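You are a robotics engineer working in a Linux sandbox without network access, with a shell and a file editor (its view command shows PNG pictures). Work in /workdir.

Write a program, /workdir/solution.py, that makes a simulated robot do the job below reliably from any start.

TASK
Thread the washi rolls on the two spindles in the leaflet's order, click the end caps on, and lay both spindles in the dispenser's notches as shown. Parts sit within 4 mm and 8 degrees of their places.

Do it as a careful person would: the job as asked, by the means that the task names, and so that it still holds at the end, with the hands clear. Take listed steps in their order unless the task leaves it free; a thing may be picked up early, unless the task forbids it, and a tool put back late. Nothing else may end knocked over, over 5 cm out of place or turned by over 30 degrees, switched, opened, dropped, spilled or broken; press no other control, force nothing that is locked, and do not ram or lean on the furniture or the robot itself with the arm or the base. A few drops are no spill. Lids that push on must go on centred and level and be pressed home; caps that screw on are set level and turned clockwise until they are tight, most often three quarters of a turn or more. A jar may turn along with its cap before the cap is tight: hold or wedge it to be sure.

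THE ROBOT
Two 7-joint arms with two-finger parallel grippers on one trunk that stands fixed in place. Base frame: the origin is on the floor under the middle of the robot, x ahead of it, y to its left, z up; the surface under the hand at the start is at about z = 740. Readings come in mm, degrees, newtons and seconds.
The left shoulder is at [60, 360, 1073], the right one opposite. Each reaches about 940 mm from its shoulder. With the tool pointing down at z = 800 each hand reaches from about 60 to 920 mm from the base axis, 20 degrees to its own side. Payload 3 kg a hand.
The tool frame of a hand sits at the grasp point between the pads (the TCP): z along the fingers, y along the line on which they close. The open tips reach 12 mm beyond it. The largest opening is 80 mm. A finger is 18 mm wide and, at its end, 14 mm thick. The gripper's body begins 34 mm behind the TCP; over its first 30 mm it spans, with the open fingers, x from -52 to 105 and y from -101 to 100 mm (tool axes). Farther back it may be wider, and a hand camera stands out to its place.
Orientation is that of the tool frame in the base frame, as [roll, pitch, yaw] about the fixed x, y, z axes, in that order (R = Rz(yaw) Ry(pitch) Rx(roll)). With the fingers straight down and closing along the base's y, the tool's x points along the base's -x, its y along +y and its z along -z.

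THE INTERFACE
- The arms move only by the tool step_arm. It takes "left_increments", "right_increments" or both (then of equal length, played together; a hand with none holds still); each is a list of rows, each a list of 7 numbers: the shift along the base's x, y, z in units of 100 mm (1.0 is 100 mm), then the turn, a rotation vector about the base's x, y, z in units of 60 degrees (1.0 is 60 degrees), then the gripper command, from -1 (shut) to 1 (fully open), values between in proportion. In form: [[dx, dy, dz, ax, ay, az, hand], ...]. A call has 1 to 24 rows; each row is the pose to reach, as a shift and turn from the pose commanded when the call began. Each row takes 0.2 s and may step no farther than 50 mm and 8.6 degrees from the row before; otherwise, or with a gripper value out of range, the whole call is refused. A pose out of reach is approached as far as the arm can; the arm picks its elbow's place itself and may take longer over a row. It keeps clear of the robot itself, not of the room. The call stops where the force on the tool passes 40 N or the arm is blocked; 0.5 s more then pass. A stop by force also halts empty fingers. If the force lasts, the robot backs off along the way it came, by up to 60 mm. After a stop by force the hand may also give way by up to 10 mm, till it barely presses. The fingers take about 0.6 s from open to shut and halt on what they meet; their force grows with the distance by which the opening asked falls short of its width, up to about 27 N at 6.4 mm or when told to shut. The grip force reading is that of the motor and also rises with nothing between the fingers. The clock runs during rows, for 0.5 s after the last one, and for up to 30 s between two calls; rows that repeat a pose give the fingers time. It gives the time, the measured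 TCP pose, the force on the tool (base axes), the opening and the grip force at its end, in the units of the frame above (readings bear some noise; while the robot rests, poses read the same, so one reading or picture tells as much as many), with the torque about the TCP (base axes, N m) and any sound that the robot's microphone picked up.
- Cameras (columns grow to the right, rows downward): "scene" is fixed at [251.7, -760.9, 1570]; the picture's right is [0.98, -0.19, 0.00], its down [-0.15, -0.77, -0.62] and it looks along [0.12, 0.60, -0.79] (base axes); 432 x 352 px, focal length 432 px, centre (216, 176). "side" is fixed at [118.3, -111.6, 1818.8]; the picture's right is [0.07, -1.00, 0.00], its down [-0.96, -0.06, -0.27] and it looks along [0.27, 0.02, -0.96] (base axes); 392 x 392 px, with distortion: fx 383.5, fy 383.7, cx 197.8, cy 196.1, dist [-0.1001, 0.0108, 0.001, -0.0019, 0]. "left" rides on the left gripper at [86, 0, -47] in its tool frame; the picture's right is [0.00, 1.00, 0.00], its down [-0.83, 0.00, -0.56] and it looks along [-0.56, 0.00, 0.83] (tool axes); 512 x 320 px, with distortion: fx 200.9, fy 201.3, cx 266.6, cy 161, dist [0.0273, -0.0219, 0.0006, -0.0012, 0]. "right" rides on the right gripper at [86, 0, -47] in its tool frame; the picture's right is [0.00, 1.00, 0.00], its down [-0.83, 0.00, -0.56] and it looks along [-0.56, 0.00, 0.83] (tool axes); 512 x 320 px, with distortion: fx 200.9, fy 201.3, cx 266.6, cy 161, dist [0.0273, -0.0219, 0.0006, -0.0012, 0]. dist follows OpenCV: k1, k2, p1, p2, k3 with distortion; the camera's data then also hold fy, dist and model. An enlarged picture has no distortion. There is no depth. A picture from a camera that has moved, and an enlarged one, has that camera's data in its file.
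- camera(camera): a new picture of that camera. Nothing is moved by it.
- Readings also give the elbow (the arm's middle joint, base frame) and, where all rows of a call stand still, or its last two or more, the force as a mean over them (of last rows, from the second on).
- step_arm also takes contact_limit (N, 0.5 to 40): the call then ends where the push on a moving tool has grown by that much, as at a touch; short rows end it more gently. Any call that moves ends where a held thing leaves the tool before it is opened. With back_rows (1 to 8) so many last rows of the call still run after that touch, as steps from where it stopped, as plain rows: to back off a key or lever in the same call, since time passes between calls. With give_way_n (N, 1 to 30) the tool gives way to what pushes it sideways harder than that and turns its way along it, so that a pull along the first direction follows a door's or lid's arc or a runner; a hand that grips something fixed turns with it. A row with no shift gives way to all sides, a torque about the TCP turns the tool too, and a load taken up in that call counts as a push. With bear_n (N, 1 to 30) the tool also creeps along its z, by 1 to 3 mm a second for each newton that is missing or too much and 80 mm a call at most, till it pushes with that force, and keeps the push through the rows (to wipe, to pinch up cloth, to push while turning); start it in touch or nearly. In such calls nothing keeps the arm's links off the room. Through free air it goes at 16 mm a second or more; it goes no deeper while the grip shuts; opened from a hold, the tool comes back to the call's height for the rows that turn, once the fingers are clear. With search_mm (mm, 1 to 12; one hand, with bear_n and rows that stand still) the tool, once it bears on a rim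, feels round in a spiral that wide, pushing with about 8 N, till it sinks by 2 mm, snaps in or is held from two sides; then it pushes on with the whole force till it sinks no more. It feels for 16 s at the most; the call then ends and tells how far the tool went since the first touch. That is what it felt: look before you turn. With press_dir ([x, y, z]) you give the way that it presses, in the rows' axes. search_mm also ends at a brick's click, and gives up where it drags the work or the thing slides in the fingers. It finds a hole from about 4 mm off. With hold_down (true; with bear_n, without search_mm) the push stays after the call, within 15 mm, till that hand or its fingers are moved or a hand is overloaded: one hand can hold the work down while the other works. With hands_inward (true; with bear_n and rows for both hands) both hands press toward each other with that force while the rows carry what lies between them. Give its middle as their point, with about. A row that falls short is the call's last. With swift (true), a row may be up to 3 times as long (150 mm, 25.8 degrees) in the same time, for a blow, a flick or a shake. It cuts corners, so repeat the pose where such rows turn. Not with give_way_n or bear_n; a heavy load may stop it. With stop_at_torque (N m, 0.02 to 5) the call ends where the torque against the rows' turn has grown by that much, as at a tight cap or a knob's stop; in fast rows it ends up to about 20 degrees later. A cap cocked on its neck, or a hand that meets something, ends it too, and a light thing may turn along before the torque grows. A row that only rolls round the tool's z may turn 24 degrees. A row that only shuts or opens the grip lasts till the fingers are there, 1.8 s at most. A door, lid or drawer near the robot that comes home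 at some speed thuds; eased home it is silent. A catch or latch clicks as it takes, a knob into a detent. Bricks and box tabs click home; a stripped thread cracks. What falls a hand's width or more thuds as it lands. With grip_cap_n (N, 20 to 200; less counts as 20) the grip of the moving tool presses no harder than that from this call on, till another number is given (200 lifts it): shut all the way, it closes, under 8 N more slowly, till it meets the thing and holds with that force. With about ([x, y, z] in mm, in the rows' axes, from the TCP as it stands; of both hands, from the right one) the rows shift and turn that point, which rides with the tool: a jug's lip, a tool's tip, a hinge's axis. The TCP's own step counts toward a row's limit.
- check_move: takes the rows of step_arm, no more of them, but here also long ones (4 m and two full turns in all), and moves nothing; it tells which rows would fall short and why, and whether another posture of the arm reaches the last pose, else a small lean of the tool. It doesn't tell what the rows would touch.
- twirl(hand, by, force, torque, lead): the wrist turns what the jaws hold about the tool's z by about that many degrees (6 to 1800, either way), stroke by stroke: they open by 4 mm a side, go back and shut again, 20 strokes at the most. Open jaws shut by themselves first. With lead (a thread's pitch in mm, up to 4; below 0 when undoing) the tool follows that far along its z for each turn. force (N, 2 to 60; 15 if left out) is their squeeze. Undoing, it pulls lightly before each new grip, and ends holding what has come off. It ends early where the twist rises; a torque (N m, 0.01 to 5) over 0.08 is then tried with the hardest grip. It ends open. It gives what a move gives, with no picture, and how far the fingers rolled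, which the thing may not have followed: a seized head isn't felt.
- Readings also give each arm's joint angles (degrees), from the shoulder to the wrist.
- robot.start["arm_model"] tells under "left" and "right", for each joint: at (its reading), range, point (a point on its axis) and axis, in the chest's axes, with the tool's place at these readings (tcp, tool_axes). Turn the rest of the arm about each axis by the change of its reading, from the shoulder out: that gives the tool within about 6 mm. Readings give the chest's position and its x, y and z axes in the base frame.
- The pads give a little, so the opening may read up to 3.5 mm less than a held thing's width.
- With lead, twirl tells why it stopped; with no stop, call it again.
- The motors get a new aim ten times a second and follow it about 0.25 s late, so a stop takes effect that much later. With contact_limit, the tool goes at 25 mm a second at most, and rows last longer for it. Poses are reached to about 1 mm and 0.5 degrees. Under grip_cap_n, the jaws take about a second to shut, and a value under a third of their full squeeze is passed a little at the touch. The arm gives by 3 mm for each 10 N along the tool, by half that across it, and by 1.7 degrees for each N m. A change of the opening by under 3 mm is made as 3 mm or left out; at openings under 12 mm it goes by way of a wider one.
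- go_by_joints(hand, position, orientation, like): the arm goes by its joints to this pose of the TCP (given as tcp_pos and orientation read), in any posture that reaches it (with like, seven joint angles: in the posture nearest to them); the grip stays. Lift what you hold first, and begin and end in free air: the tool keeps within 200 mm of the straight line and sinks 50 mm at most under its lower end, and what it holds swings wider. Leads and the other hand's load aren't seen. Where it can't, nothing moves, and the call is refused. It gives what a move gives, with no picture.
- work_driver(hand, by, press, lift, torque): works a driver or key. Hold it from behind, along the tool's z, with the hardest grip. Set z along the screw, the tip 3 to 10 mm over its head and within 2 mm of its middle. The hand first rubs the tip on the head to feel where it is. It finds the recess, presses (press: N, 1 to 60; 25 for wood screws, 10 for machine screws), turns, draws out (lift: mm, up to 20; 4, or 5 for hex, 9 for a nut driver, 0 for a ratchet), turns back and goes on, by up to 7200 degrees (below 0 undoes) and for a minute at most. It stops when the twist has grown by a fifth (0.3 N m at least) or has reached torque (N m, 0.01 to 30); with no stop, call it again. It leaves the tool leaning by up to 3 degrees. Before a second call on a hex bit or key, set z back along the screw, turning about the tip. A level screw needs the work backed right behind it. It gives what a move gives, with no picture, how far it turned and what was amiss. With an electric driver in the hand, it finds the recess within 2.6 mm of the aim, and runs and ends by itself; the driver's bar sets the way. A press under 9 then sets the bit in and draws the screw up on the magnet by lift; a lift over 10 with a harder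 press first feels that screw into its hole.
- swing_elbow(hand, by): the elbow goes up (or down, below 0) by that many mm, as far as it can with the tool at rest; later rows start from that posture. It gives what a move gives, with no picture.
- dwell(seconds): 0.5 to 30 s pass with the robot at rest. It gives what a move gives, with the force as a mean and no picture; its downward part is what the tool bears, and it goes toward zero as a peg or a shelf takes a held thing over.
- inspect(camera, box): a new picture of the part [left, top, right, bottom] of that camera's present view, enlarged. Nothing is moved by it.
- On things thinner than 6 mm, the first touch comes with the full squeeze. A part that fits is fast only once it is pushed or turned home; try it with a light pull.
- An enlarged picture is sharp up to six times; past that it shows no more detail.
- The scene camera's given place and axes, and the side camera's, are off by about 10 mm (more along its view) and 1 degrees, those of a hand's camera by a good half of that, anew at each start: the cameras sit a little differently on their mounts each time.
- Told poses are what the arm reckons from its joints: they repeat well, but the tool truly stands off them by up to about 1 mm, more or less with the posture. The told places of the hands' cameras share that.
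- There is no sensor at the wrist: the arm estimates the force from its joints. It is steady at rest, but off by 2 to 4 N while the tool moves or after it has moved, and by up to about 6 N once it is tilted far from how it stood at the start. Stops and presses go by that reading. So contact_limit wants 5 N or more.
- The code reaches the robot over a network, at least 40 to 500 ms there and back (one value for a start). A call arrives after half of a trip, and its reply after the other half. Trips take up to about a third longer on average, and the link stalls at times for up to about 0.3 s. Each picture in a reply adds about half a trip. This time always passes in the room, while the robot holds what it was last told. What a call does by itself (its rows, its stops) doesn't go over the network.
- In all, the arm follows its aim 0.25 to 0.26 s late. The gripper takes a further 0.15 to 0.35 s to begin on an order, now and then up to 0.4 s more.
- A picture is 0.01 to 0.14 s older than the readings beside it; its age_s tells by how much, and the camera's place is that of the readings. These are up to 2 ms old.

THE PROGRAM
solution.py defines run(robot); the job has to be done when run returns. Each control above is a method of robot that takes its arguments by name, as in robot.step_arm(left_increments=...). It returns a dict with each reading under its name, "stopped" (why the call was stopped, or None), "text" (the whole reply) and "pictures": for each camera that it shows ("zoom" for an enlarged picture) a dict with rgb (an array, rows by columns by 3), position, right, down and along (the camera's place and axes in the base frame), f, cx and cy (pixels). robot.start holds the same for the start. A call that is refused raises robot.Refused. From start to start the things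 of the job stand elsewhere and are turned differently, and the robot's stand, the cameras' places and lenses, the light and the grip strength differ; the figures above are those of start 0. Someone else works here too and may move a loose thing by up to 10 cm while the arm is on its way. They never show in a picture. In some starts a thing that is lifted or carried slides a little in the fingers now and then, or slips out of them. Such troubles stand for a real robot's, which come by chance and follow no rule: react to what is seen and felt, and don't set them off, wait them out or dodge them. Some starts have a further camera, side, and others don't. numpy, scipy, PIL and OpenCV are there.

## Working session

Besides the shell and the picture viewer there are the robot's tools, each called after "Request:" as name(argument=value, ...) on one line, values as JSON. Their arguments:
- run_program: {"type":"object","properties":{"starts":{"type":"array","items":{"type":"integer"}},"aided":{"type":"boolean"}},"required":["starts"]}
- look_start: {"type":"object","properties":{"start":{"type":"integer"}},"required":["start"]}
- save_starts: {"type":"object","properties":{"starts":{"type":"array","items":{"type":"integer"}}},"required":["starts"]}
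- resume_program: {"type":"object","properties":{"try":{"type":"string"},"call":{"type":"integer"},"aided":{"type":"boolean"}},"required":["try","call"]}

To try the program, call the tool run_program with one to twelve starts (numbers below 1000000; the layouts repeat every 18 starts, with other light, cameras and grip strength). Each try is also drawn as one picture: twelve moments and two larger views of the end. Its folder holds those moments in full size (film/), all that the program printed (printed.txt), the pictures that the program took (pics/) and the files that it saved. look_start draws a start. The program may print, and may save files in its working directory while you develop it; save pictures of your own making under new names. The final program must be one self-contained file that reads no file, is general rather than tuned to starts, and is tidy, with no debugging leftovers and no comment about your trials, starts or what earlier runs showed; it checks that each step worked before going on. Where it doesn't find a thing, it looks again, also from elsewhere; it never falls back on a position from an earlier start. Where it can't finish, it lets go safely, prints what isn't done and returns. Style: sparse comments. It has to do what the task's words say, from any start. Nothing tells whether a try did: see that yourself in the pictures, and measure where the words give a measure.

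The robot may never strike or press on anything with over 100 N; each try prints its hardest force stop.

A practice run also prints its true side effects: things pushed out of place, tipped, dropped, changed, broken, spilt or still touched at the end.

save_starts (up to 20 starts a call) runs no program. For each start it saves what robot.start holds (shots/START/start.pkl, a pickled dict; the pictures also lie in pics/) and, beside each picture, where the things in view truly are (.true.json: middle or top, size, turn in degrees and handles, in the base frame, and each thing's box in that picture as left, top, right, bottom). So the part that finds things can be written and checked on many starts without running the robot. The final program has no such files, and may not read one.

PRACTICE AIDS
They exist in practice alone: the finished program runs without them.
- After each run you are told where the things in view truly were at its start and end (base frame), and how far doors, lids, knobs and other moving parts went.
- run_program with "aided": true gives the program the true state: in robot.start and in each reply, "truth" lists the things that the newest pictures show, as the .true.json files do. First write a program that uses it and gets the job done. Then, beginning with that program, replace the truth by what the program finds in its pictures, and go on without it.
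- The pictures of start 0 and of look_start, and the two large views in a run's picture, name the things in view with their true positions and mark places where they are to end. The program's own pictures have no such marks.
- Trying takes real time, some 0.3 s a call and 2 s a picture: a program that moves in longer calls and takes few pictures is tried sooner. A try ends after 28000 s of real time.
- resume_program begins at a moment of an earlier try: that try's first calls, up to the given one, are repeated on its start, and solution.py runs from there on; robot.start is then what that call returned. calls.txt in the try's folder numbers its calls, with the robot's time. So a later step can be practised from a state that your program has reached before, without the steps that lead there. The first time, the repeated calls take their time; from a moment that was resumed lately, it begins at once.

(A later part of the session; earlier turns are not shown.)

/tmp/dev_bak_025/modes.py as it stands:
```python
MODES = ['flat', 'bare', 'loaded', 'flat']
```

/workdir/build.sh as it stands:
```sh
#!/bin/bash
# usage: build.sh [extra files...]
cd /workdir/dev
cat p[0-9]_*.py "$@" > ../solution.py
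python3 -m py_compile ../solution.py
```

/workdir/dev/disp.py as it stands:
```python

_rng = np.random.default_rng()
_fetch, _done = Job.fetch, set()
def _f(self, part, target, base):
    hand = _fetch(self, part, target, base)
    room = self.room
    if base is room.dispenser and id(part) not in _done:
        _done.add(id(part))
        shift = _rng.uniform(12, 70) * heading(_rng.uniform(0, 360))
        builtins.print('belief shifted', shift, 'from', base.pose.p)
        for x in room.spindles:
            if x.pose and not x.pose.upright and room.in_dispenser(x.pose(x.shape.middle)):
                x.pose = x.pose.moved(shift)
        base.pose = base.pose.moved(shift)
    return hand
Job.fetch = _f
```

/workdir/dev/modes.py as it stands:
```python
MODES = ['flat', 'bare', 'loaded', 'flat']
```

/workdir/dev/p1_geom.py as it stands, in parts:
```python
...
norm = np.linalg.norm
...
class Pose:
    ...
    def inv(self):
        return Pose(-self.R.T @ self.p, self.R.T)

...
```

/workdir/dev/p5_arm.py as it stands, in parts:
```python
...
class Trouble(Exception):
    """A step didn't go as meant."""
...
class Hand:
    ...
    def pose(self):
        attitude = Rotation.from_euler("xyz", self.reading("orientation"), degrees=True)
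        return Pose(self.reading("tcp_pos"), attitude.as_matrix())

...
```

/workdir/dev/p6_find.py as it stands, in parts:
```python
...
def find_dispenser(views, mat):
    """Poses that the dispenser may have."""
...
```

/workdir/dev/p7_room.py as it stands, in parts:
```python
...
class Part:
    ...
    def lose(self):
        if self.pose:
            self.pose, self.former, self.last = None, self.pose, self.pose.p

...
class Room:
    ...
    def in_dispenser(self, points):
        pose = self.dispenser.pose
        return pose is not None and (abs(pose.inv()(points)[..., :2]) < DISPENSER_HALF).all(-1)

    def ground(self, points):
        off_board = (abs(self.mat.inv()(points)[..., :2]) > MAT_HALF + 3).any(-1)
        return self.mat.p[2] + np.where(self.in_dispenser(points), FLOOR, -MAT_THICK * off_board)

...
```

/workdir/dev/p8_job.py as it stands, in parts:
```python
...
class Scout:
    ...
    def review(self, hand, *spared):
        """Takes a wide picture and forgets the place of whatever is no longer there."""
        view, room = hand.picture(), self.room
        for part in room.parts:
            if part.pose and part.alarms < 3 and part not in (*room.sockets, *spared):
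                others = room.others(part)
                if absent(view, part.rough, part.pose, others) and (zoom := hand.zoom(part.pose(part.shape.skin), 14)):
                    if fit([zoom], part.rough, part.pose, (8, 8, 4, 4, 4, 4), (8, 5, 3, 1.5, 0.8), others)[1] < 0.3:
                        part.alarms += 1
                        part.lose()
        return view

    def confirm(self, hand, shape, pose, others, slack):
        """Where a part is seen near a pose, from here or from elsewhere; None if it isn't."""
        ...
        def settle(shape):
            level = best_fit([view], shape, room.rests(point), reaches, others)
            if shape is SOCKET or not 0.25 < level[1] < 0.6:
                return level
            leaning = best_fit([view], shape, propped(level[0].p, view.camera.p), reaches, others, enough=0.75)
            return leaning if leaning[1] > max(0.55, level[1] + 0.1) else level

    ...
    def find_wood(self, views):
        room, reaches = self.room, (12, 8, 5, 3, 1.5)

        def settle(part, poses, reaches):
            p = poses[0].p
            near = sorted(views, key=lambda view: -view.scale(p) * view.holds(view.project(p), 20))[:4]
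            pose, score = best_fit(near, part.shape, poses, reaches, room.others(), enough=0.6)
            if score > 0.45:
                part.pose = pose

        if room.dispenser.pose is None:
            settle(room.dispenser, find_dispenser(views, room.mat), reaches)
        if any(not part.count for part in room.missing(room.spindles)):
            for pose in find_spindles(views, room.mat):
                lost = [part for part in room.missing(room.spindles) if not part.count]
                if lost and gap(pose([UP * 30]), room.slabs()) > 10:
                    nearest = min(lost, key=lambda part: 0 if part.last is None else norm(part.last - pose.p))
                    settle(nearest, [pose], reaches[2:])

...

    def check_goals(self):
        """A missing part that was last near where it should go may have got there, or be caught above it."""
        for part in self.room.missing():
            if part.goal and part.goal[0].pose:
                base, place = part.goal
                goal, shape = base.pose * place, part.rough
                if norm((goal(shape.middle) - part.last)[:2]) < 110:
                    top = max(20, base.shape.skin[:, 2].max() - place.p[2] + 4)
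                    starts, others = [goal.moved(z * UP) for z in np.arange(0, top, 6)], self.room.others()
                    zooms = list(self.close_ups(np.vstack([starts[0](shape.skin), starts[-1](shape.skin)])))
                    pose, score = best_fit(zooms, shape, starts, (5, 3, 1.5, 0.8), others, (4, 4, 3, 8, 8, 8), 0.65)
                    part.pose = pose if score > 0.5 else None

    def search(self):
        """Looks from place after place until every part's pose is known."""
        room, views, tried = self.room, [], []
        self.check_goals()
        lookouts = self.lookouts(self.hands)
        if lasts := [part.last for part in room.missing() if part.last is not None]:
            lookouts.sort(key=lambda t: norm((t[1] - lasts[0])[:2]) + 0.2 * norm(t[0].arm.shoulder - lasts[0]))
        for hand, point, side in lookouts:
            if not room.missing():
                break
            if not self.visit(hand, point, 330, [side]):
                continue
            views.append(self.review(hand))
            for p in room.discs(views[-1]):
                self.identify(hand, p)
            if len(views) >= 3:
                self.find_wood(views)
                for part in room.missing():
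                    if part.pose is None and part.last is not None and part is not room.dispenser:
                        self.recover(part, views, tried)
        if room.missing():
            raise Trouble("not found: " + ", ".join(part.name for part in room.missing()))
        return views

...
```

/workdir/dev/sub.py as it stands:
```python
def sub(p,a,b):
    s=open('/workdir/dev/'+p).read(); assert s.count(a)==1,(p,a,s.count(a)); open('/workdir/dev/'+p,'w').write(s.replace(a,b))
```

```bash
cd /workdir; f=runs/027_start1808/log.txt; sed -n 730,1340p $f | grep -v -E 'fit (recover|identify)|tape identify' | cut -c1-150 | awk '!/^   #/ || /stopped|heard/' | head -70; grep -E 'fit recover' $f | awk -F's=' '$2>0.44' | cut -c1-120 | head
```

```text
      fit measure pic211 DISPENSER [450.4 -23.3 748.9] ax[-0.1 -0.1 57.3] d[-0.5 -0.1 -0. ] s=0.09
      fit measure pic211 DISPENSER [457.4 -23.9 748.9] ax[ 0.1  0.  57.3] d[-0.6 -0.7  0. ] s=0.07
      fit measure pic211 DISPENSER [450.6 -15.5 748.9] ax[ 0.4 -0.2 57.3] d[-0.3  0.7  0. ] s=0.07
      fit measure pic211 DISPENSER [443.3 -23.7 748.9] ax[ 0.2 -0.4 57.3] d[-0.6 -0.5  0. ] s=0.08
      fit measure pic211 DISPENSER [450.7 -29.6 748.9] ax[ 0.3  0.1 57.3] d[-0.2  0.6  0.1] s=0.07
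!! the dispenser isn't where it was
> set_down left
      fit measure_load pic212 L6 [ 511.1 -209.9  905.8] ax[-57.2  -0.5  -2.4] d[-1.5  0.9  1. ] s=0.75
> release left
      fit review pic213 L6 [414.9  34.8 794.5] ax[  0.3 -57.3   0.2] d[ 1.   0.1 -0.1] s=0.34
      fit review pic214 L6 [415.1  34.7 794.8] ax[  0.2 -57.3  -0.1] d[ 1.2 -0.   0.1] s=0.27
      fit review pic215 L6 [415.4  33.5 794.3] ax[  0.3 -57.3   0.2] d[ 1.5 -1.2 -0.3] s=0.20
!! review lost spindle [413.9  34.7 794.7] pic215
      fit find_wood pic216 DISPENSER [491.2  44.3 748.9] ax[ 0.2 -0.  57.3] d[ 1.8 -0.5  0. ] s=0.19
      fit find_wood pic216 DISPENSER [493.1  44.1 749.1] ax[-0.5  0.7 57.3] d[ 3.7 -0.7  0.3] s=0.22
      fit find_wood pic216 DISPENSER [509.3  29.1 749.5] ax[-0.5  0.1 57.3] d[2.7 1.1 0.6] s=0.34
      fit find_wood pic216 DISPENSER [472.7  29.4 749.4] ax[ 0.1  0.5 57.3] d[0.1 1.8 0.5] s=0.36
      fit find_wood pic216 DISPENSER [506.2  66.  748.9] ax[-0.3 -0.1 57.3] d[-0.  4.  0.] s=0.10
      fit find_wood pic216 DISPENSER [471.7  62.6 748.7] ax[-0.3  0.2 57.3] d[-0.5  1.  -0.2] s=0.15
      fit find_wood pic216 DISPENSER [469.6  55.6 748.9] ax[ 0.2  0.6 57.3] d[-2.6 -6.1  0. ] s=0.24
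      fit find_wood pic216 DISPENSER [506.8  56.  748.9] ax[-0.2  0.4 57.3] d[ 0.6 -6.  -0. ] s=0.11
      fit find_wood pic216 DISPENSER [469.8  29.5 749.4] ax[ 0.1 -0.1 57.3] d[-2.9  1.9  0.5] s=0.74
      fallen L6 views3 mid[435.6  15.9 799.8] ax[ -5.3  16.9 -54.5] merit 0.93
      fallen L6 views4 mid[434.   14.9 801.5] ax[ -6.3  -3.7 -56.8] merit 0.92
      fallen L6 views5 mid[433.3  14.6 801.6] ax[ -1.2  -0.  -57.3] merit 0.90
      fallen L6 views6 mid[433.5  18.7 801. ] ax[  0.4  11.6 -56.1] merit 0.89
      fallen L6 views7 mid[433.6  19.8 801.4] ax[ -5.9   6.1 -56.7] merit 0.86
      fallen L6 views8 mid[433.7  21.8 801.6] ax[ -5.3   1.9 -57. ] merit 0.78
      fallen L6 views9 mid[434.4  15.9 801.8] ax[ -4.6   1.4 -57.1] merit 0.74
      fallen L6 views10 mid[433.3  19.2 801.2] ax[  1.4  10.1 -56.4] merit 0.72
      fallen L6 views11 mid[434.6  19.4 801.3] ax[  2.1   8.9 -56.6] merit 0.70
      fallen L6 views12 mid[433.2  18.4 803.4] ax[ -1.3   2.4 -57.2] merit 0.68
      fallen L6 views13 mid[432.6  19.5 801.4] ax[  3.2   8.1 -56.6] merit 0.63
      fallen L6 views14 mid[433.5  18.6 801.2] ax[  2.   10.3 -56.3] merit 0.60
      fallen L6 views15 mid[433.3  33.  788.2] ax[ -0.5 -43.7  37. ] merit 0.60
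      fallen L6 views16 mid[432.9  34.5 782.3] ax[  0.3 -49.2  29.4] merit 0.58
      fallen L6 views17 mid[432.6  34.1 782.8] ax[ -0.6 -48.8  30. ] merit 0.55
      fallen L6 views18 mid[433.4  34.4 783. ] ax[  0.  -48.3  30.8] merit 0.53
> lay spindle
  < move spindle cost 2.7 right side 180 pitch -0 cpu0.1
> take spindle
      fit measure pic270 L6 [ 514.  -209.7  770.7] ax[-57.3  -1.2  -0.6] d[0.6 1.3 1. ] s=0.70
      fit measure pic271 L6 [ 514.  -209.2  772.3] ax[-57.3  -1.5  -1.4] d[-0.   0.5  1.6] s=0.71
      fit measure_load pic272 L6 [512.8  87.6 905.7] ax[ -0.8 -57.3  -1.3] d[ 0.3 -0.2  0.8] s=0.59
      fit measure pic273 DISPENSER [469.5  29.7 749.3] ax[ 0.2 -0.2 57.3] d[-0.3  0.1 -0.1] s=0.78
      fit measure_load pic274 L6 [511.7  88.5 855.1] ax[  0.9 -57.3   0.1] d[-0.3  0.7 -1.2] s=0.69
      fit measure pic275 DISPENSER [469.7  29.8 749.4] ax[ 0.2 -0.2 57.3] d[0.2 0.1 0.1] s=0.74
      fit measure_load pic276 L6 [512.6  88.2 819. ] ax[  0.8 -57.3   0.1] d[ 0.5 -0.3  0.9] s=0.73
> release right
      fit measure pic277 DISPENSER [469.4  29.5 749.3] ax[ 0.2 -0.2 57.3] d[-0.3 -0.3 -0.1] s=0.75
      fit confirm pic278 L6 [511.8  88.2 819.1] ax[  0.6 -57.3  -0.1] d[-0.2  0.4 -0.1] s=0.80
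> lay spindle
  < move spindle cost inf cpu1.8
> shift spindle dispenser
  < relay spindle none cpu7.7
  < move spindle cost inf cpu1.7
> make_room spindle
  < move spindle cost 4.4 right side -88 pitch 1 cpu1.1
  < move spindle cost 4.4 right side -88 pitch 1 cpu1.0
      fit measure pic279 L6 [435.2  83.5 783. ] ax[  0.4 -57.3   1.1] d[ 2.3 -2.2 -0.9] s=0.46
      fit measure pic279 L6 [435.9  85.8 784.2] ax[  3.4 -57.2  -0.5] d[-4.1  0.1  0.3] s=0.19
      fit measure pic279 L6 [434.7  93.9 784.6] ax[  0.5 -57.3   0.3] d[1.8 1.3 0.6] s=0.47
      fit measure pic279 L6 [425.9  86.9 782.9] ax[  0.6 -57.3   2.2] d[-0.   1.2 -1. ] s=0.19
      fit measure pic279 L6 [434.8  78.5 784.3] ax[  0.8 -57.3   0.1] d[ 1.8 -0.2  0.4] s=0.28
   #729 l t1400 [432.6, 53.6, 829.9] [-180, -20, -180] Fz1.8 w14.1 J[17, 21, 18, 128, 7, 46, 30] stopped in row 10 (left hand): TOUCH 
!! the left hand met something on its way down: stopped in row 10 (left hand): the force on the tool changed by as much as was asked; the commanded po
      fit check_goals pic281 L6 [431.3  85.3 794.5] ax[  0.7 -57.3   0. ] d[-0.6 -1.6 -0.7] s=0.75
> lay spindle
      fit confirm pic282 L6 [431.1  85.2 794.6] ax[  0.7 -57.3  -0.5] d[-0.9 -1.7 -0.6] s=0.69
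      fit recover pic268 L6 [433.   85.7 783.9] ax[  1.6 -57.3   0.6] d[-0.5 -0.5 -0.4] s=0.45
```

```bash
cd /workdir/dev && PYTHONPATH=. python3 - <<'E'
from sub import sub
sub('p7_room.py', '''    def ground(self, points):''', '''    def riders(self, part):
        """What goes along with a part: the spindles that lie in the dispenser."""
        spindles = self.spindles if part is self.dispenser else []
        return [other for other in spindles if other.pose and self.in_dispenser(other.pose(other.shape.middle))]

    def forget(self, part):
        for other in (*self.riders(part), part):
            other.lose()

    def ground(self, points):''')
sub('p8_job.py', '''                        part.alarms += 1
                        part.lose()''', '''                        part.alarms += 1
                        room.forget(part)''')
sub('p8_job.py', '''            part.lose()
            raise Trouble(f"the {part.name} isn't where it was")
        part.pose = pose
''', '''            self.room.forget(part)
            raise Trouble(f"the {part.name} isn't where it was")
        for rider in self.room.riders(part):
            rider.pose = pose * part.pose.inv() * rider.pose
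        part.pose = pose
''')
sub('p8_job.py', '''            settle(room.dispenser, find_dispenser(views, room.mat), reaches)
''', '''            settle(room.dispenser, find_dispenser(views, room.mat), reaches)
        if room.dispenser.pose is None and room.dispenser.former:
            settle(room.dispenser, [room.dispenser.former], reaches)
''')
sub('p8_job.py', '''    def check_goals(self):''', '''    def check_goals(self, checked):''')
sub('p8_job.py', '''            if part.goal and part.goal[0].pose:
                base, place = part.goal
''', '''            if part.goal and part.goal[0].pose and part not in checked:
                checked.append(part)
                base, place = part.goal
''')
sub('p8_job.py', '''        room, views, tried = self.room, [], []
        self.check_goals()
''', '''        room, views, tried, checked = self.room, [], [], []
        self.check_goals(checked)
''')
sub('p8_job.py', '''                self.find_wood(views)
''', '''                self.find_wood(views)
                self.check_goals(checked)
''')
sub('p8_job.py', '''norm((goal(shape.middle) - part.last)[:2]) < 110''', '''norm((goal(shape.middle) - part.last)[:2]) < 110 + 60 * (base is self.room.dispenser)''')
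E
awk 'length>120' p[0-9]_*.py; grep -n -A16 'def check_goals' p8_job.py; grep -n 'lose = _l' -B5 dbg.py
```

```text
208:    def check_goals(self, checked):
209-        """A missing part that was last near where it should go may have got there, or be caught above it."""
210-        for part in self.room.missing():
211-            if part.goal and part.goal[0].pose and part not in checked:
212-                checked.append(part)
213-                base, place = part.goal
214-                goal, shape = base.pose * place, part.rough
215-                if norm((goal(shape.middle) - part.last)[:2]) < 110 + 60 * (base is self.room.dispenser):
216-                    top = max(20, base.shape.skin[:, 2].max() - place.p[2] + 4)
217-                    starts, others = [goal.moved(z * UP) for z in np.arange(0, top, 6)], self.room.others()
218-                    zooms = list(self.close_ups(np.vstack([starts[0](shape.skin), starts[-1](shape.skin)])))
219-                    pose, score = best_fit(zooms, shape, starts, (5, 3, 1.5, 0.8), others, (4, 4, 3, 8, 8, 8), 0.65)
220-                    part.pose = pose if score > 0.5 else None
221-
222-    def search(self):
223-        """Looks from place after place until every part's pose is known."""
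224-        room, views, tried, checked = self.room, [], [], []
83-    return m
84-_lose = Part.lose
85-def _l(self):
86-    if TAG[0] == 'review': print('review lost', self.name, self.pose.p, f'pic{len(LOG)-1}')
87-    _lose(self)
88:Part.lose = _l
```

```bash
cd /workdir/dev && PYTHONPATH=. python3 - <<'E'
from sub import sub
sub('p8_job.py', '''< 110 + 60 * (base is self.room.dispenser)''', '''< 115''')
sub('p7_room.py', '''None, self.pose, self.pose.p''', '''None, self.pose, self.pose(self.shape.middle)''')
E
grep -n '\.last' p[0-9]_*.py | cut -c1-150; awk 'length>120' p[0-9]_*.py; cd /workdir; sed -n 628,642p runs/027_start1804/log.txt | cut -c1-160;  sed -n 722,742p runs/027_start1816/log.txt | cut -c1-160; ./build.sh dbg.py disp.py && echo ok
```

```text
p5_arm.py:133:            name, self.part.last, self.part = self.part.name, self.pose.p, None
p7_room.py:10:        self.pose, self.former, self.last, self.goal, self.socket = None, None, None, None, None
p7_room.py:15:            self.pose, self.former, self.last = None, self.pose, self.pose(self.shape.middle)
p8_job.py:172:                    nearest = min(lost, key=lambda part: 0 if part.last is None else norm(part.last - pose.p))
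p8_job.py:179:        places = places[norm((places - part.last)[:, :2], axis=1) < 60 * len(views)]
p8_job.py:215:                if norm((goal(shape.middle) - part.last)[:2]) < 115:
p8_job.py:227:        if lasts := [part.last for part in room.missing() if part.last is not None]:
p8_job.py:241:                    if part.pose is None and part.last is not None and part is not room.dispenser:
p8_job.py:409:            part.last = part.last + shift
   #455 l t590 [627.7, 330.4, 1027.5] [-180, -9, 150] Fz-0.9 w57.5 J[31, 11, -29, 110, 1, 67, -28]  
   #456 l t591 [609.6, 364.5, 1059.9] [180, 0, -180] Fz-0.8 w57.5 J[31, 1, -31, 118, 0, 60, 0]  
   #457g l t593 [609.7, 364.4, 1059.7] [180, 0, 180] Fz-1.2 w57.5 J[31, 1, -31, 118, 0, 60, -1]  
   #458 l t595 [702.5, 190.9, 896.7] [180, 10, -149] Fz-1.0 w57.5 J[40, 32, -26, 106, 9, 38, 41]  
      fit measure pic182 L6 [750.2 219.2 769.7] ax[-49.  -29.7  -0.3] d[ 0.4  0.9 -1. ] s=0.73
   #461 l t600 [702.9, 191.0, 794.4] [-180, 10, -149] Fz-0.2 w57.5 J[37, 43, -22, 104, 15, 28, 39]  
      fit measure pic183 L6 [750.5 218.4 770.4] ax[-49.2 -29.4  -0.7] d[ 0.4 -0.8  0.7] s=0.77
   #463 l t602 [702.9, 190.2, 773.1] [180, 11, -149] Fz0.3 w57.5 J[37, 46, -21, 103, 15, 26, 39]  
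   #464 l t604 [702.9, 190.0, 773.3] [-180, 11, -149] Fz2.5 w43.0 J[36, 46, -21, 104, 15, 25, 39]  
   #465 l t605 [702.4, 190.6, 792.0] [-180, 11, -149] Fz-2.1 w43.0 J[37, 43, -22, 105, 15, 27, 39]  
!! the spindle is badly held
> set_down left
   #466 l t607 [702.7, 189.9, 908.5] [-180, 11, -149] Fz-0.8 w43.0 J[41, 31, -27, 106, 9, 38, 42]  
   #467 l t612 [698.2, 190.2, 908.5] [-180, 10, 39] Fz-0.4 w43.0 J[1, 33, 13, 94, 1, 58, -128]  
   #468 l t614 [697.4, 189.5, 908.9] [180, 10, 0] Fz0.2 w43.0 J[1, 35, 16, 90, -7, 64, -161]  
> release right
   #442 r t719 [544.7, -344.9, 773.3] [-180, -46, 180] Fz1.2 w53.6 J[-1, 44, 3, 99, -1, 82, 2]  
   #443 r t720 [543.9, -344.7, 793.3] [-180, -46, 180] Fz1.5 w53.6 J[-1, 42, 3, 100, -1, 84, 2]  
   #444 r t722 [544.2, -345.0, 897.6] [-180, -46, 180] Fz1.1 w53.6 J[-1, 31, 3, 101, 0, 94, 2]  
  < move spindle cost 6.2 right side 180 pitch 10 cpu0.7
> take spindle
   #445 r t724 [517.7, -345.0, 896.8] [-180, -17, -180] Fz0.4 w57.6 J[-2, 9, 4, 132, 0, 55, 1]  
   #446 r t725 [510.3, -345.3, 896.8] [-180, -10, -180] Fz-0.3 w57.6 J[-2, 5, 4, 139, 0, 45, 1]  
      fit measure pic186 L6 [ 456.5 -345.9  770.6] ax[57.3  0.5 -0.1] d[ 0.8 -0.8 -0.8] s=0.67
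   #449 r t732 [511.3, -344.9, 795.3] [180, -10, -180] Fz0.8 w57.6 J[-1, 19, 3, 138, -1, 31, 2]  
      fit measure pic187 L6 [ 456.2 -346.3  770.5] ax[57.3  0.5 -0.1] d[-0.2 -0.4 -0.1] s=0.64
   #451 r t734 [511.3, -344.8, 773.6] [180, -10, -179] Fz0.4 w57.6 J[-1, 23, 3, 138, -2, 29, 2]  
   #452 r t736 [511.3, -345.5, 773.9] [180, -10, -179] Fz0.3 w43.0 J[-1, 23, 3, 138, -2, 29, 2]  
   #453 r t738 [511.2, -345.7, 793.1] [180, -10, -179] Fz-0.1 w43.0 J[-1, 20, 3, 138, -2, 31, 2]  
!! the spindle is badly held
> set_down right
   #454 r t740 [511.1, -346.1, 908.1] [-180, -10, -179] Fz-1.5 w43.0 J[-2, 3, 3, 139, 0, 47, 1]  
   #455 r t741 [510.8, -344.4, 907.6] [-180, -10, -180] Fz-1.5 w43.0 J[-2, 3, 4, 139, 0, 47, 1]  
      fit measure_load pic188 L6 [ 455.  -344.6  903.1] ax[57.3 -0.1  1.5] d[-0.7  0.  -0.9] s=0.72
   #457 r t747 [511.2, -344.1, 786.4] [-180, -12, -180] Fz0.9 w43.0 J[-1, 21, 3, 137, -2, 32, 3]  
   #458 r t750 [511.2, -344.3, 773.9] [-180, -12, -180] Fz-0.3 w43.0 J[-1, 23, 2, 137, -2, 30, 3] stopped in row 8 (right hand): TOUCH 
ok
```

Request:
run_program(starts=[122429,1806,1808,1813,1816])

```text
start 122429: the program ran to its end; ended at 826 s after 572 calls; force stops 0; side effects: none; picture: runs/028_start122429/film.png
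truly, at the start (base frame, mm): washi tape dispenser middle [358.0, 66.0, 789.0], turned -2.0 degrees; wooden spindle middle [529.0, 392.0, 807.0], turned 80.0 degrees; red washi roll middle [522.0, 13.0, 756.0], turned 127.0 degrees; orange washi roll middle [521.0, -145.0, 756.0], turned 50.0 degrees; yellow washi roll middle [352.0, 225.0, 756.0], turned -81.0 degrees; green washi roll middle [607.0, 55.0, 756.0], turned -165.0 degrees; teal washi roll middle [576.0, 161.0, 756.0], turned 15.0 degrees; wooden spindle middle [431.0, -381.0, 807.0], turned 37.0 degrees; blue washi roll middle [434.0, -307.0, 756.0], turned -91.0 degrees; purple washi roll middle [428.0, 332.0, 756.0], turned 134.0 degrees; pink washi roll middle [349.0, -148.0, 756.0], turned -55.0 degrees; brown washi roll middle [520.0, -385.0, 756.0], turned -23.0 degrees; black washi roll middle [656.0, -307.0, 755.0], turned -158.0 degrees; white end cap middle [649.0, 156.0, 754.0], turned 47.0 degrees; white end cap middle [405.0, -220.0, 754.0], turned 27.0 degrees; washi dispenser leaflet middle [823.0, -52.0, 873.0], turned -86.0 degrees
truly, at the end (base frame, mm): washi tape dispenser middle [357.0, 65.0, 789.0], turned -2.0 degrees; wooden spindle middle [357.0, 28.0, 794.0], turned -96.0 degrees; red washi roll middle [323.0, 30.0, 792.0], turned -100.0 degrees; orange washi roll middle [338.0, 29.0, 792.0], turned -100.0 degrees; yellow washi roll middle [353.0, 29.0, 792.0], turned 79.0 degrees; green washi roll middle [368.0, 28.0, 793.0], turned 79.0 degrees; teal washi roll middle [384.0, 27.0, 793.0], turned 93.0 degrees; wooden spindle middle [359.0, 108.0, 818.0], turned -95.0 degrees; blue washi roll middle [325.0, 109.0, 816.0], turned 87.0 degrees; purple washi roll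 middle [341.0, 109.0, 816.0], turned -94.0 degrees; pink washi roll middle [356.0, 108.0, 817.0], turned 88.0 degrees; brown washi roll middle [371.0, 108.0, 817.0], turned 93.0 degrees; black washi roll middle [386.0, 107.0, 817.0], turned 81.0 degrees; white end cap middle [397.0, 26.0, 795.0], turned -97.0 degrees; white end cap middle [399.0, 106.0, 819.0], turned -122.0 degrees; yellow stamped t-shirt middle [590.0, -733.0, 770.0], its own corners (two of the hem, then the upper outer ends) [[555.0, -722.0, 742.0], [564.0, -664.0, 742.0], [546.0, -701.0, 763.0], [624.0, -733.0, 741.0]], the middle of its top edge [623.0, -670.0, 742.0], 21% lying open
belief shifted [50.1 -9.4  0. ] from [358.6  66.3 747.7]
belief shifted [-43.7  31.6   0. ] from [358.9  64.6 747.7]
wall 941 cpu 44 pics 224

start 1806: the program ran to its end; ended at 765 s after 583 calls; force stops 0; side effects: none; picture: runs/028_start1806/film.png
truly, at the start (base frame, mm): washi tape dispenser middle [520.0, 70.0, 790.0], turned -90.0 degrees; wooden spindle middle [358.0, 220.0, 807.0], turned 115.0 degrees; red washi roll middle [470.0, 460.0, 756.0], turned 118.0 degrees; orange washi roll middle [441.0, -327.0, 756.0], turned 76.0 degrees; yellow washi roll middle [345.0, 48.0, 756.0], turned 163.0 degrees; green washi roll middle [625.0, 181.0, 756.0], turned -128.0 degrees; teal washi roll middle [380.0, 139.0, 756.0], turned 102.0 degrees; wooden spindle middle [367.0, -191.0, 807.0], turned 20.0 degrees; blue washi roll middle [646.0, 0.0, 756.0], turned 20.0 degrees; purple washi roll middle [395.0, 348.0, 756.0], turned -133.0 degrees; pink washi roll middle [627.0, -253.0, 756.0], turned -134.0 degrees; brown washi roll middle [600.0, -150.0, 756.0], turned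 53.0 degrees; black washi roll middle [577.0, -38.0, 756.0], turned -17.0 degrees; white end cap middle [500.0, 336.0, 754.0], turned -89.0 degrees; white end cap middle [558.0, -249.0, 754.0], turned 83.0 degrees; washi dispenser project board middle [503.0, 70.0, 750.0], turned -90.0 degrees
truly, at the end (base frame, mm): washi tape dispenser middle [520.0, 70.0, 790.0], turned -90.0 degrees; wooden spindle middle [483.0, 70.0, 795.0], turned -180.0 degrees; red washi roll middle [483.0, 103.0, 794.0], turned -180.0 degrees; orange washi roll middle [483.0, 88.0, 794.0], turned -180.0 degrees; yellow washi roll middle [483.0, 73.0, 794.0], turned -180.0 degrees; green washi roll middle [483.0, 57.0, 794.0], turned -180.0 degrees; teal washi roll middle [483.0, 42.0, 794.0], turned 180.0 degrees; wooden spindle middle [563.0, 70.0, 819.0], turned 180.0 degrees; blue washi roll middle [564.0, 104.0, 818.0], turned 179.0 degrees; purple washi roll middle [564.0, 89.0, 818.0], turned 179.0 degrees; pink washi roll middle [563.0, 73.0, 818.0], turned 0.0 degrees; brown washi roll middle [563.0, 57.0, 818.0], turned 179.0 degrees; black washi roll middle [564.0, 42.0, 818.0], turned 0.0 degrees; white end cap middle [484.0, 29.0, 795.0], turned 180.0 degrees; white end cap middle [563.0, 29.0, 819.0], turned 180.0 degrees; yellow stamped t-shirt middle [589.0, -633.0, 770.0], its own corners (two of the hem, then the upper outer ends) [[554.0, -622.0, 742.0], [564.0, -564.0, 742.0], [545.0, -601.0, 763.0], [624.0, -633.0, 741.0]], the middle of its top edge [622.0, -570.0, 742.0], 21% lying open
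belief shifted [-31.3   2.8   0. ] from [520.5  68.9 749. ]
belief shifted [-33.2  51.7   0. ] from [520.5  69.5 749.6]
wall 919 cpu 46 pics 228

start 1808: the program ran to its end; ended at 1045 s after 607 calls; force stops 0; side effects: none; picture: runs/028_start1808/film.png
truly, at the start (base frame, mm): washi tape dispenser middle [470.0, 29.0, 790.0], turned -89.0 degrees; wooden spindle middle [316.0, 342.0, 807.0], turned -161.0 degrees; red washi roll middle [379.0, 275.0, 756.0], turned -69.0 degrees; orange washi roll middle [562.0, -155.0, 756.0], turned -130.0 degrees; yellow washi roll middle [343.0, 126.0, 756.0], turned -130.0 degrees; green washi roll middle [417.0, 390.0, 756.0], turned 67.0 degrees; teal washi roll middle [297.0, 226.0, 756.0], turned 51.0 degrees; wooden spindle middle [448.0, -376.0, 807.0], turned 131.0 degrees; blue washi roll middle [294.0, -63.0, 755.0], turned 154.0 degrees; purple washi roll middle [524.0, 139.0, 756.0], turned -34.0 degrees; pink washi roll middle [304.0, -230.0, 756.0], turned 14.0 degrees; brown washi roll middle [466.0, -305.0, 756.0], turned -65.0 degrees; black washi roll middle [421.0, -162.0, 756.0], turned -54.0 degrees; white end cap middle [598.0, 150.0, 754.0], turned -27.0 degrees; white end cap middle [562.0, -241.0, 754.0], turned 26.0 degrees; washi dispenser leaflet middle [761.0, 2.0, 873.0], turned -84.0 degrees
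truly, at the end (base frame, mm): washi tape dispenser middle [471.0, 29.0, 790.0], turned -89.0 degrees; wooden spindle middle [434.0, 28.0, 795.0], turned -179.0 degrees; red washi roll middle [434.0, 62.0, 794.0], turned 1.0 degrees; orange washi roll middle [434.0, 47.0, 794.0], turned 1.0 degrees; yellow washi roll middle [434.0, 32.0, 794.0], turned -179.0 degrees; green washi roll middle [434.0, 15.0, 794.0], turned 1.0 degrees; teal washi roll middle [434.0, 0.0, 794.0], turned 1.0 degrees; wooden spindle middle [513.0, 29.0, 819.0], turned -180.0 degrees; blue washi roll middle [513.0, 63.0, 818.0], turned 0.0 degrees; purple washi roll middle [513.0, 47.0, 818.0], turned 1.0 degrees; pink washi roll middle [513.0, 32.0, 818.0], turned -179.0 degrees; brown washi roll middle [513.0, 17.0, 818.0], turned 0.0 degrees; black washi roll middle [513.0, 2.0, 818.0], turned -180.0 degrees; white end cap middle [435.0, -12.0, 795.0], turned 1.0 degrees; white end cap middle [513.0, -12.0, 819.0], turned -180.0 degrees; yellow stamped t-shirt middle [539.0, -683.0, 770.0], its own corners (two of the hem, then the upper outer ends) [[504.0, -672.0, 742.0], [514.0, -614.0, 742.0], [495.0, -651.0, 763.0], [574.0, -683.0, 741.0]], the middle of its top edge [572.0, -620.0, 742.0], 21% lying open
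belief shifted [45.9  5.5  0. ] from [469.4  29.6 748.6]
belief shifted [-19.4  24.2   0. ] from [469.2  29.3 748.6]
wall 1129 cpu 61 pics 234

start 1813: the program ran to its end; ended at 814 s after 586 calls; force stops 0; side effects: none; picture: runs/028_start1813/film.png
truly, at the start (base frame, mm): washi tape dispenser middle [534.0, -126.0, 790.0], turned 107.0 degrees; wooden spindle middle [352.0, -30.0, 807.0], turned -110.0 degrees; red washi roll middle [343.0, 44.0, 756.0], turned 38.0 degrees; orange washi roll middle [386.0, -466.0, 756.0], turned -147.0 degrees; yellow washi roll middle [432.0, 56.0, 756.0], turned -140.0 degrees; green washi roll middle [388.0, 283.0, 756.0], turned -59.0 degrees; teal washi roll middle [528.0, 38.0, 756.0], turned 12.0 degrees; wooden spindle middle [314.0, -210.0, 807.0], turned 38.0 degrees; blue washi roll middle [445.0, -334.0, 756.0], turned 155.0 degrees; purple washi roll middle [505.0, 165.0, 756.0], turned -34.0 degrees; pink washi roll middle [492.0, -258.0, 756.0], turned 112.0 degrees; brown washi roll middle [498.0, -492.0, 756.0], turned 0.0 degrees; black washi roll middle [290.0, -281.0, 755.0], turned 172.0 degrees; white end cap middle [609.0, 241.0, 754.0], turned 151.0 degrees; white end cap middle [537.0, -377.0, 754.0], turned -114.0 degrees; washi dispenser project board middle [451.0, -93.0, 750.0], turned -90.0 degrees
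truly, at the end (base frame, mm): washi tape dispenser middle [534.0, -126.0, 790.0], turned 107.0 degrees; wooden spindle middle [569.0, -115.0, 795.0], turned -163.0 degrees; red washi roll middle [579.0, -147.0, 794.0], turned -163.0 degrees; orange washi roll middle [574.0, -132.0, 794.0], turned -163.0 degrees; yellow washi roll middle [570.0, -118.0, 794.0], turned 17.0 degrees; green washi roll middle [565.0, -103.0, 794.0], turned -163.0 degrees; teal washi roll middle [561.0, -88.0, 794.0], turned -163.0 degrees; wooden spindle middle [492.0, -138.0, 819.0], turned 17.0 degrees; blue washi roll middle [502.0, -170.0, 818.0], turned -163.0 degrees; purple washi roll middle [497.0, -156.0, 818.0], turned -163.0 degrees; pink washi roll middle [493.0, -142.0, 818.0], turned -163.0 degrees; brown washi roll middle [488.0, -127.0, 818.0], turned 17.0 degrees; black washi roll middle [484.0, -112.0, 818.0], turned -163.0 degrees; white end cap middle [557.0, -76.0, 795.0], turned 17.0 degrees; white end cap middle [480.0, -100.0, 819.0], turned -163.0 degrees; yellow stamped t-shirt middle [540.0, -783.0, 770.0], its own corners (two of the hem, then the upper outer ends) [[505.0, -772.0, 742.0], [514.0, -714.0, 742.0], [496.0, -751.0, 763.0], [574.0, -783.0, 741.0]], the middle of its top edge [573.0, -720.0, 742.0], 21% lying open
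belief shifted [13.5  0.5  0. ] from [ 534.2 -127.9  748.8]
belief shifted [ 23.5 -20.5   0. ] from [ 534.  -126.5  749.4]
wall 909 cpu 65 pics 232

start 1816: the program ran to its end; ended at 1027 s after 599 calls; force stops 0; side effects: none; picture: runs/028_start1816/film.png
truly, at the start (base frame, mm): washi tape dispenser middle [575.0, -130.0, 790.0], turned 15.0 degrees; wooden spindle middle [352.0, -40.0, 807.0], turned 17.0 degrees; red washi roll middle [530.0, 96.0, 756.0], turned 120.0 degrees; orange washi roll middle [468.0, -347.0, 756.0], turned -111.0 degrees; yellow washi roll middle [531.0, 345.0, 756.0], turned -105.0 degrees; green washi roll middle [631.0, 78.0, 756.0], turned 53.0 degrees; teal washi roll middle [379.0, 29.0, 756.0], turned 66.0 degrees; wooden spindle middle [501.0, -264.0, 807.0], turned -126.0 degrees; blue washi roll middle [622.0, -424.0, 756.0], turned 39.0 degrees; purple washi roll middle [405.0, 226.0, 756.0], turned 67.0 degrees; pink washi roll middle [353.0, -326.0, 755.0], turned -22.0 degrees; brown washi roll middle [614.0, -350.0, 756.0], turned 96.0 degrees; black washi roll middle [404.0, -202.0, 756.0], turned 95.0 degrees; white end cap middle [541.0, 165.0, 754.0], turned -107.0 degrees; white end cap middle [456.0, -425.0, 754.0], turned -47.0 degrees; washi dispenser leaflet middle [823.0, -172.0, 873.0], turned -85.0 degrees
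truly, at the end (base frame, mm): washi tape dispenser middle [575.0, -130.0, 790.0], turned 15.0 degrees; wooden spindle middle [584.0, -166.0, 795.0], turned -75.0 degrees; red washi roll middle [552.0, -175.0, 794.0], turned 105.0 degrees; orange washi roll middle [566.0, -171.0, 794.0], turned 105.0 degrees; yellow washi roll middle [581.0, -167.0, 794.0], turned 105.0 degrees; green washi roll middle [596.0, -163.0, 794.0], turned -75.0 degrees; teal washi roll middle [610.0, -159.0, 794.0], turned 105.0 degrees; wooden spindle middle [564.0, -89.0, 819.0], turned 105.0 degrees; blue washi roll middle [531.0, -98.0, 818.0], turned -75.0 degrees; purple washi roll middle [546.0, -94.0, 818.0], turned -75.0 degrees; pink washi roll middle [561.0, -90.0, 818.0], turned 105.0 degrees; brown washi roll middle [576.0, -86.0, 818.0], turned -74.0 degrees; black washi roll middle [591.0, -82.0, 818.0], turned -75.0 degrees; white end cap middle [623.0, -156.0, 795.0], turned 105.0 degrees; white end cap middle [603.0, -79.0, 819.0], turned -75.0 degrees; yellow stamped t-shirt middle [590.0, -783.0, 770.0], its own corners (two of the hem, then the upper outer ends) [[555.0, -772.0, 742.0], [564.0, -714.0, 742.0], [546.0, -751.0, 763.0], [624.0, -783.0, 741.0]], the middle of its top edge [623.0, -720.0, 742.0], 21% lying open
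belief shifted [-20.   4.   0.] from [ 573.8 -129.6  748. ]
the spindle is badly held
belief shifted [-17.8  18.7   0. ] from [ 574.6 -130.4  749.7]
wall 1118 cpu 73 pics 234
```

```bash
cd /workdir; grep -h '!!' runs/028_start*/log.txt | sed 's/\[.*//' | sort | uniq -c | sort -rn | cut -c1-110; ./build.sh dbg.py modes.py torture.py && echo ok
```

```text
      9 !! the dispenser isn't where it was
      1 !! the yellow roll left the fingers
      1 !! the spindle left the fingers
      1 !! the spindle is badly held
      1 !! the orange roll left the fingers
      1 !! review lost dispenser 
ok
```

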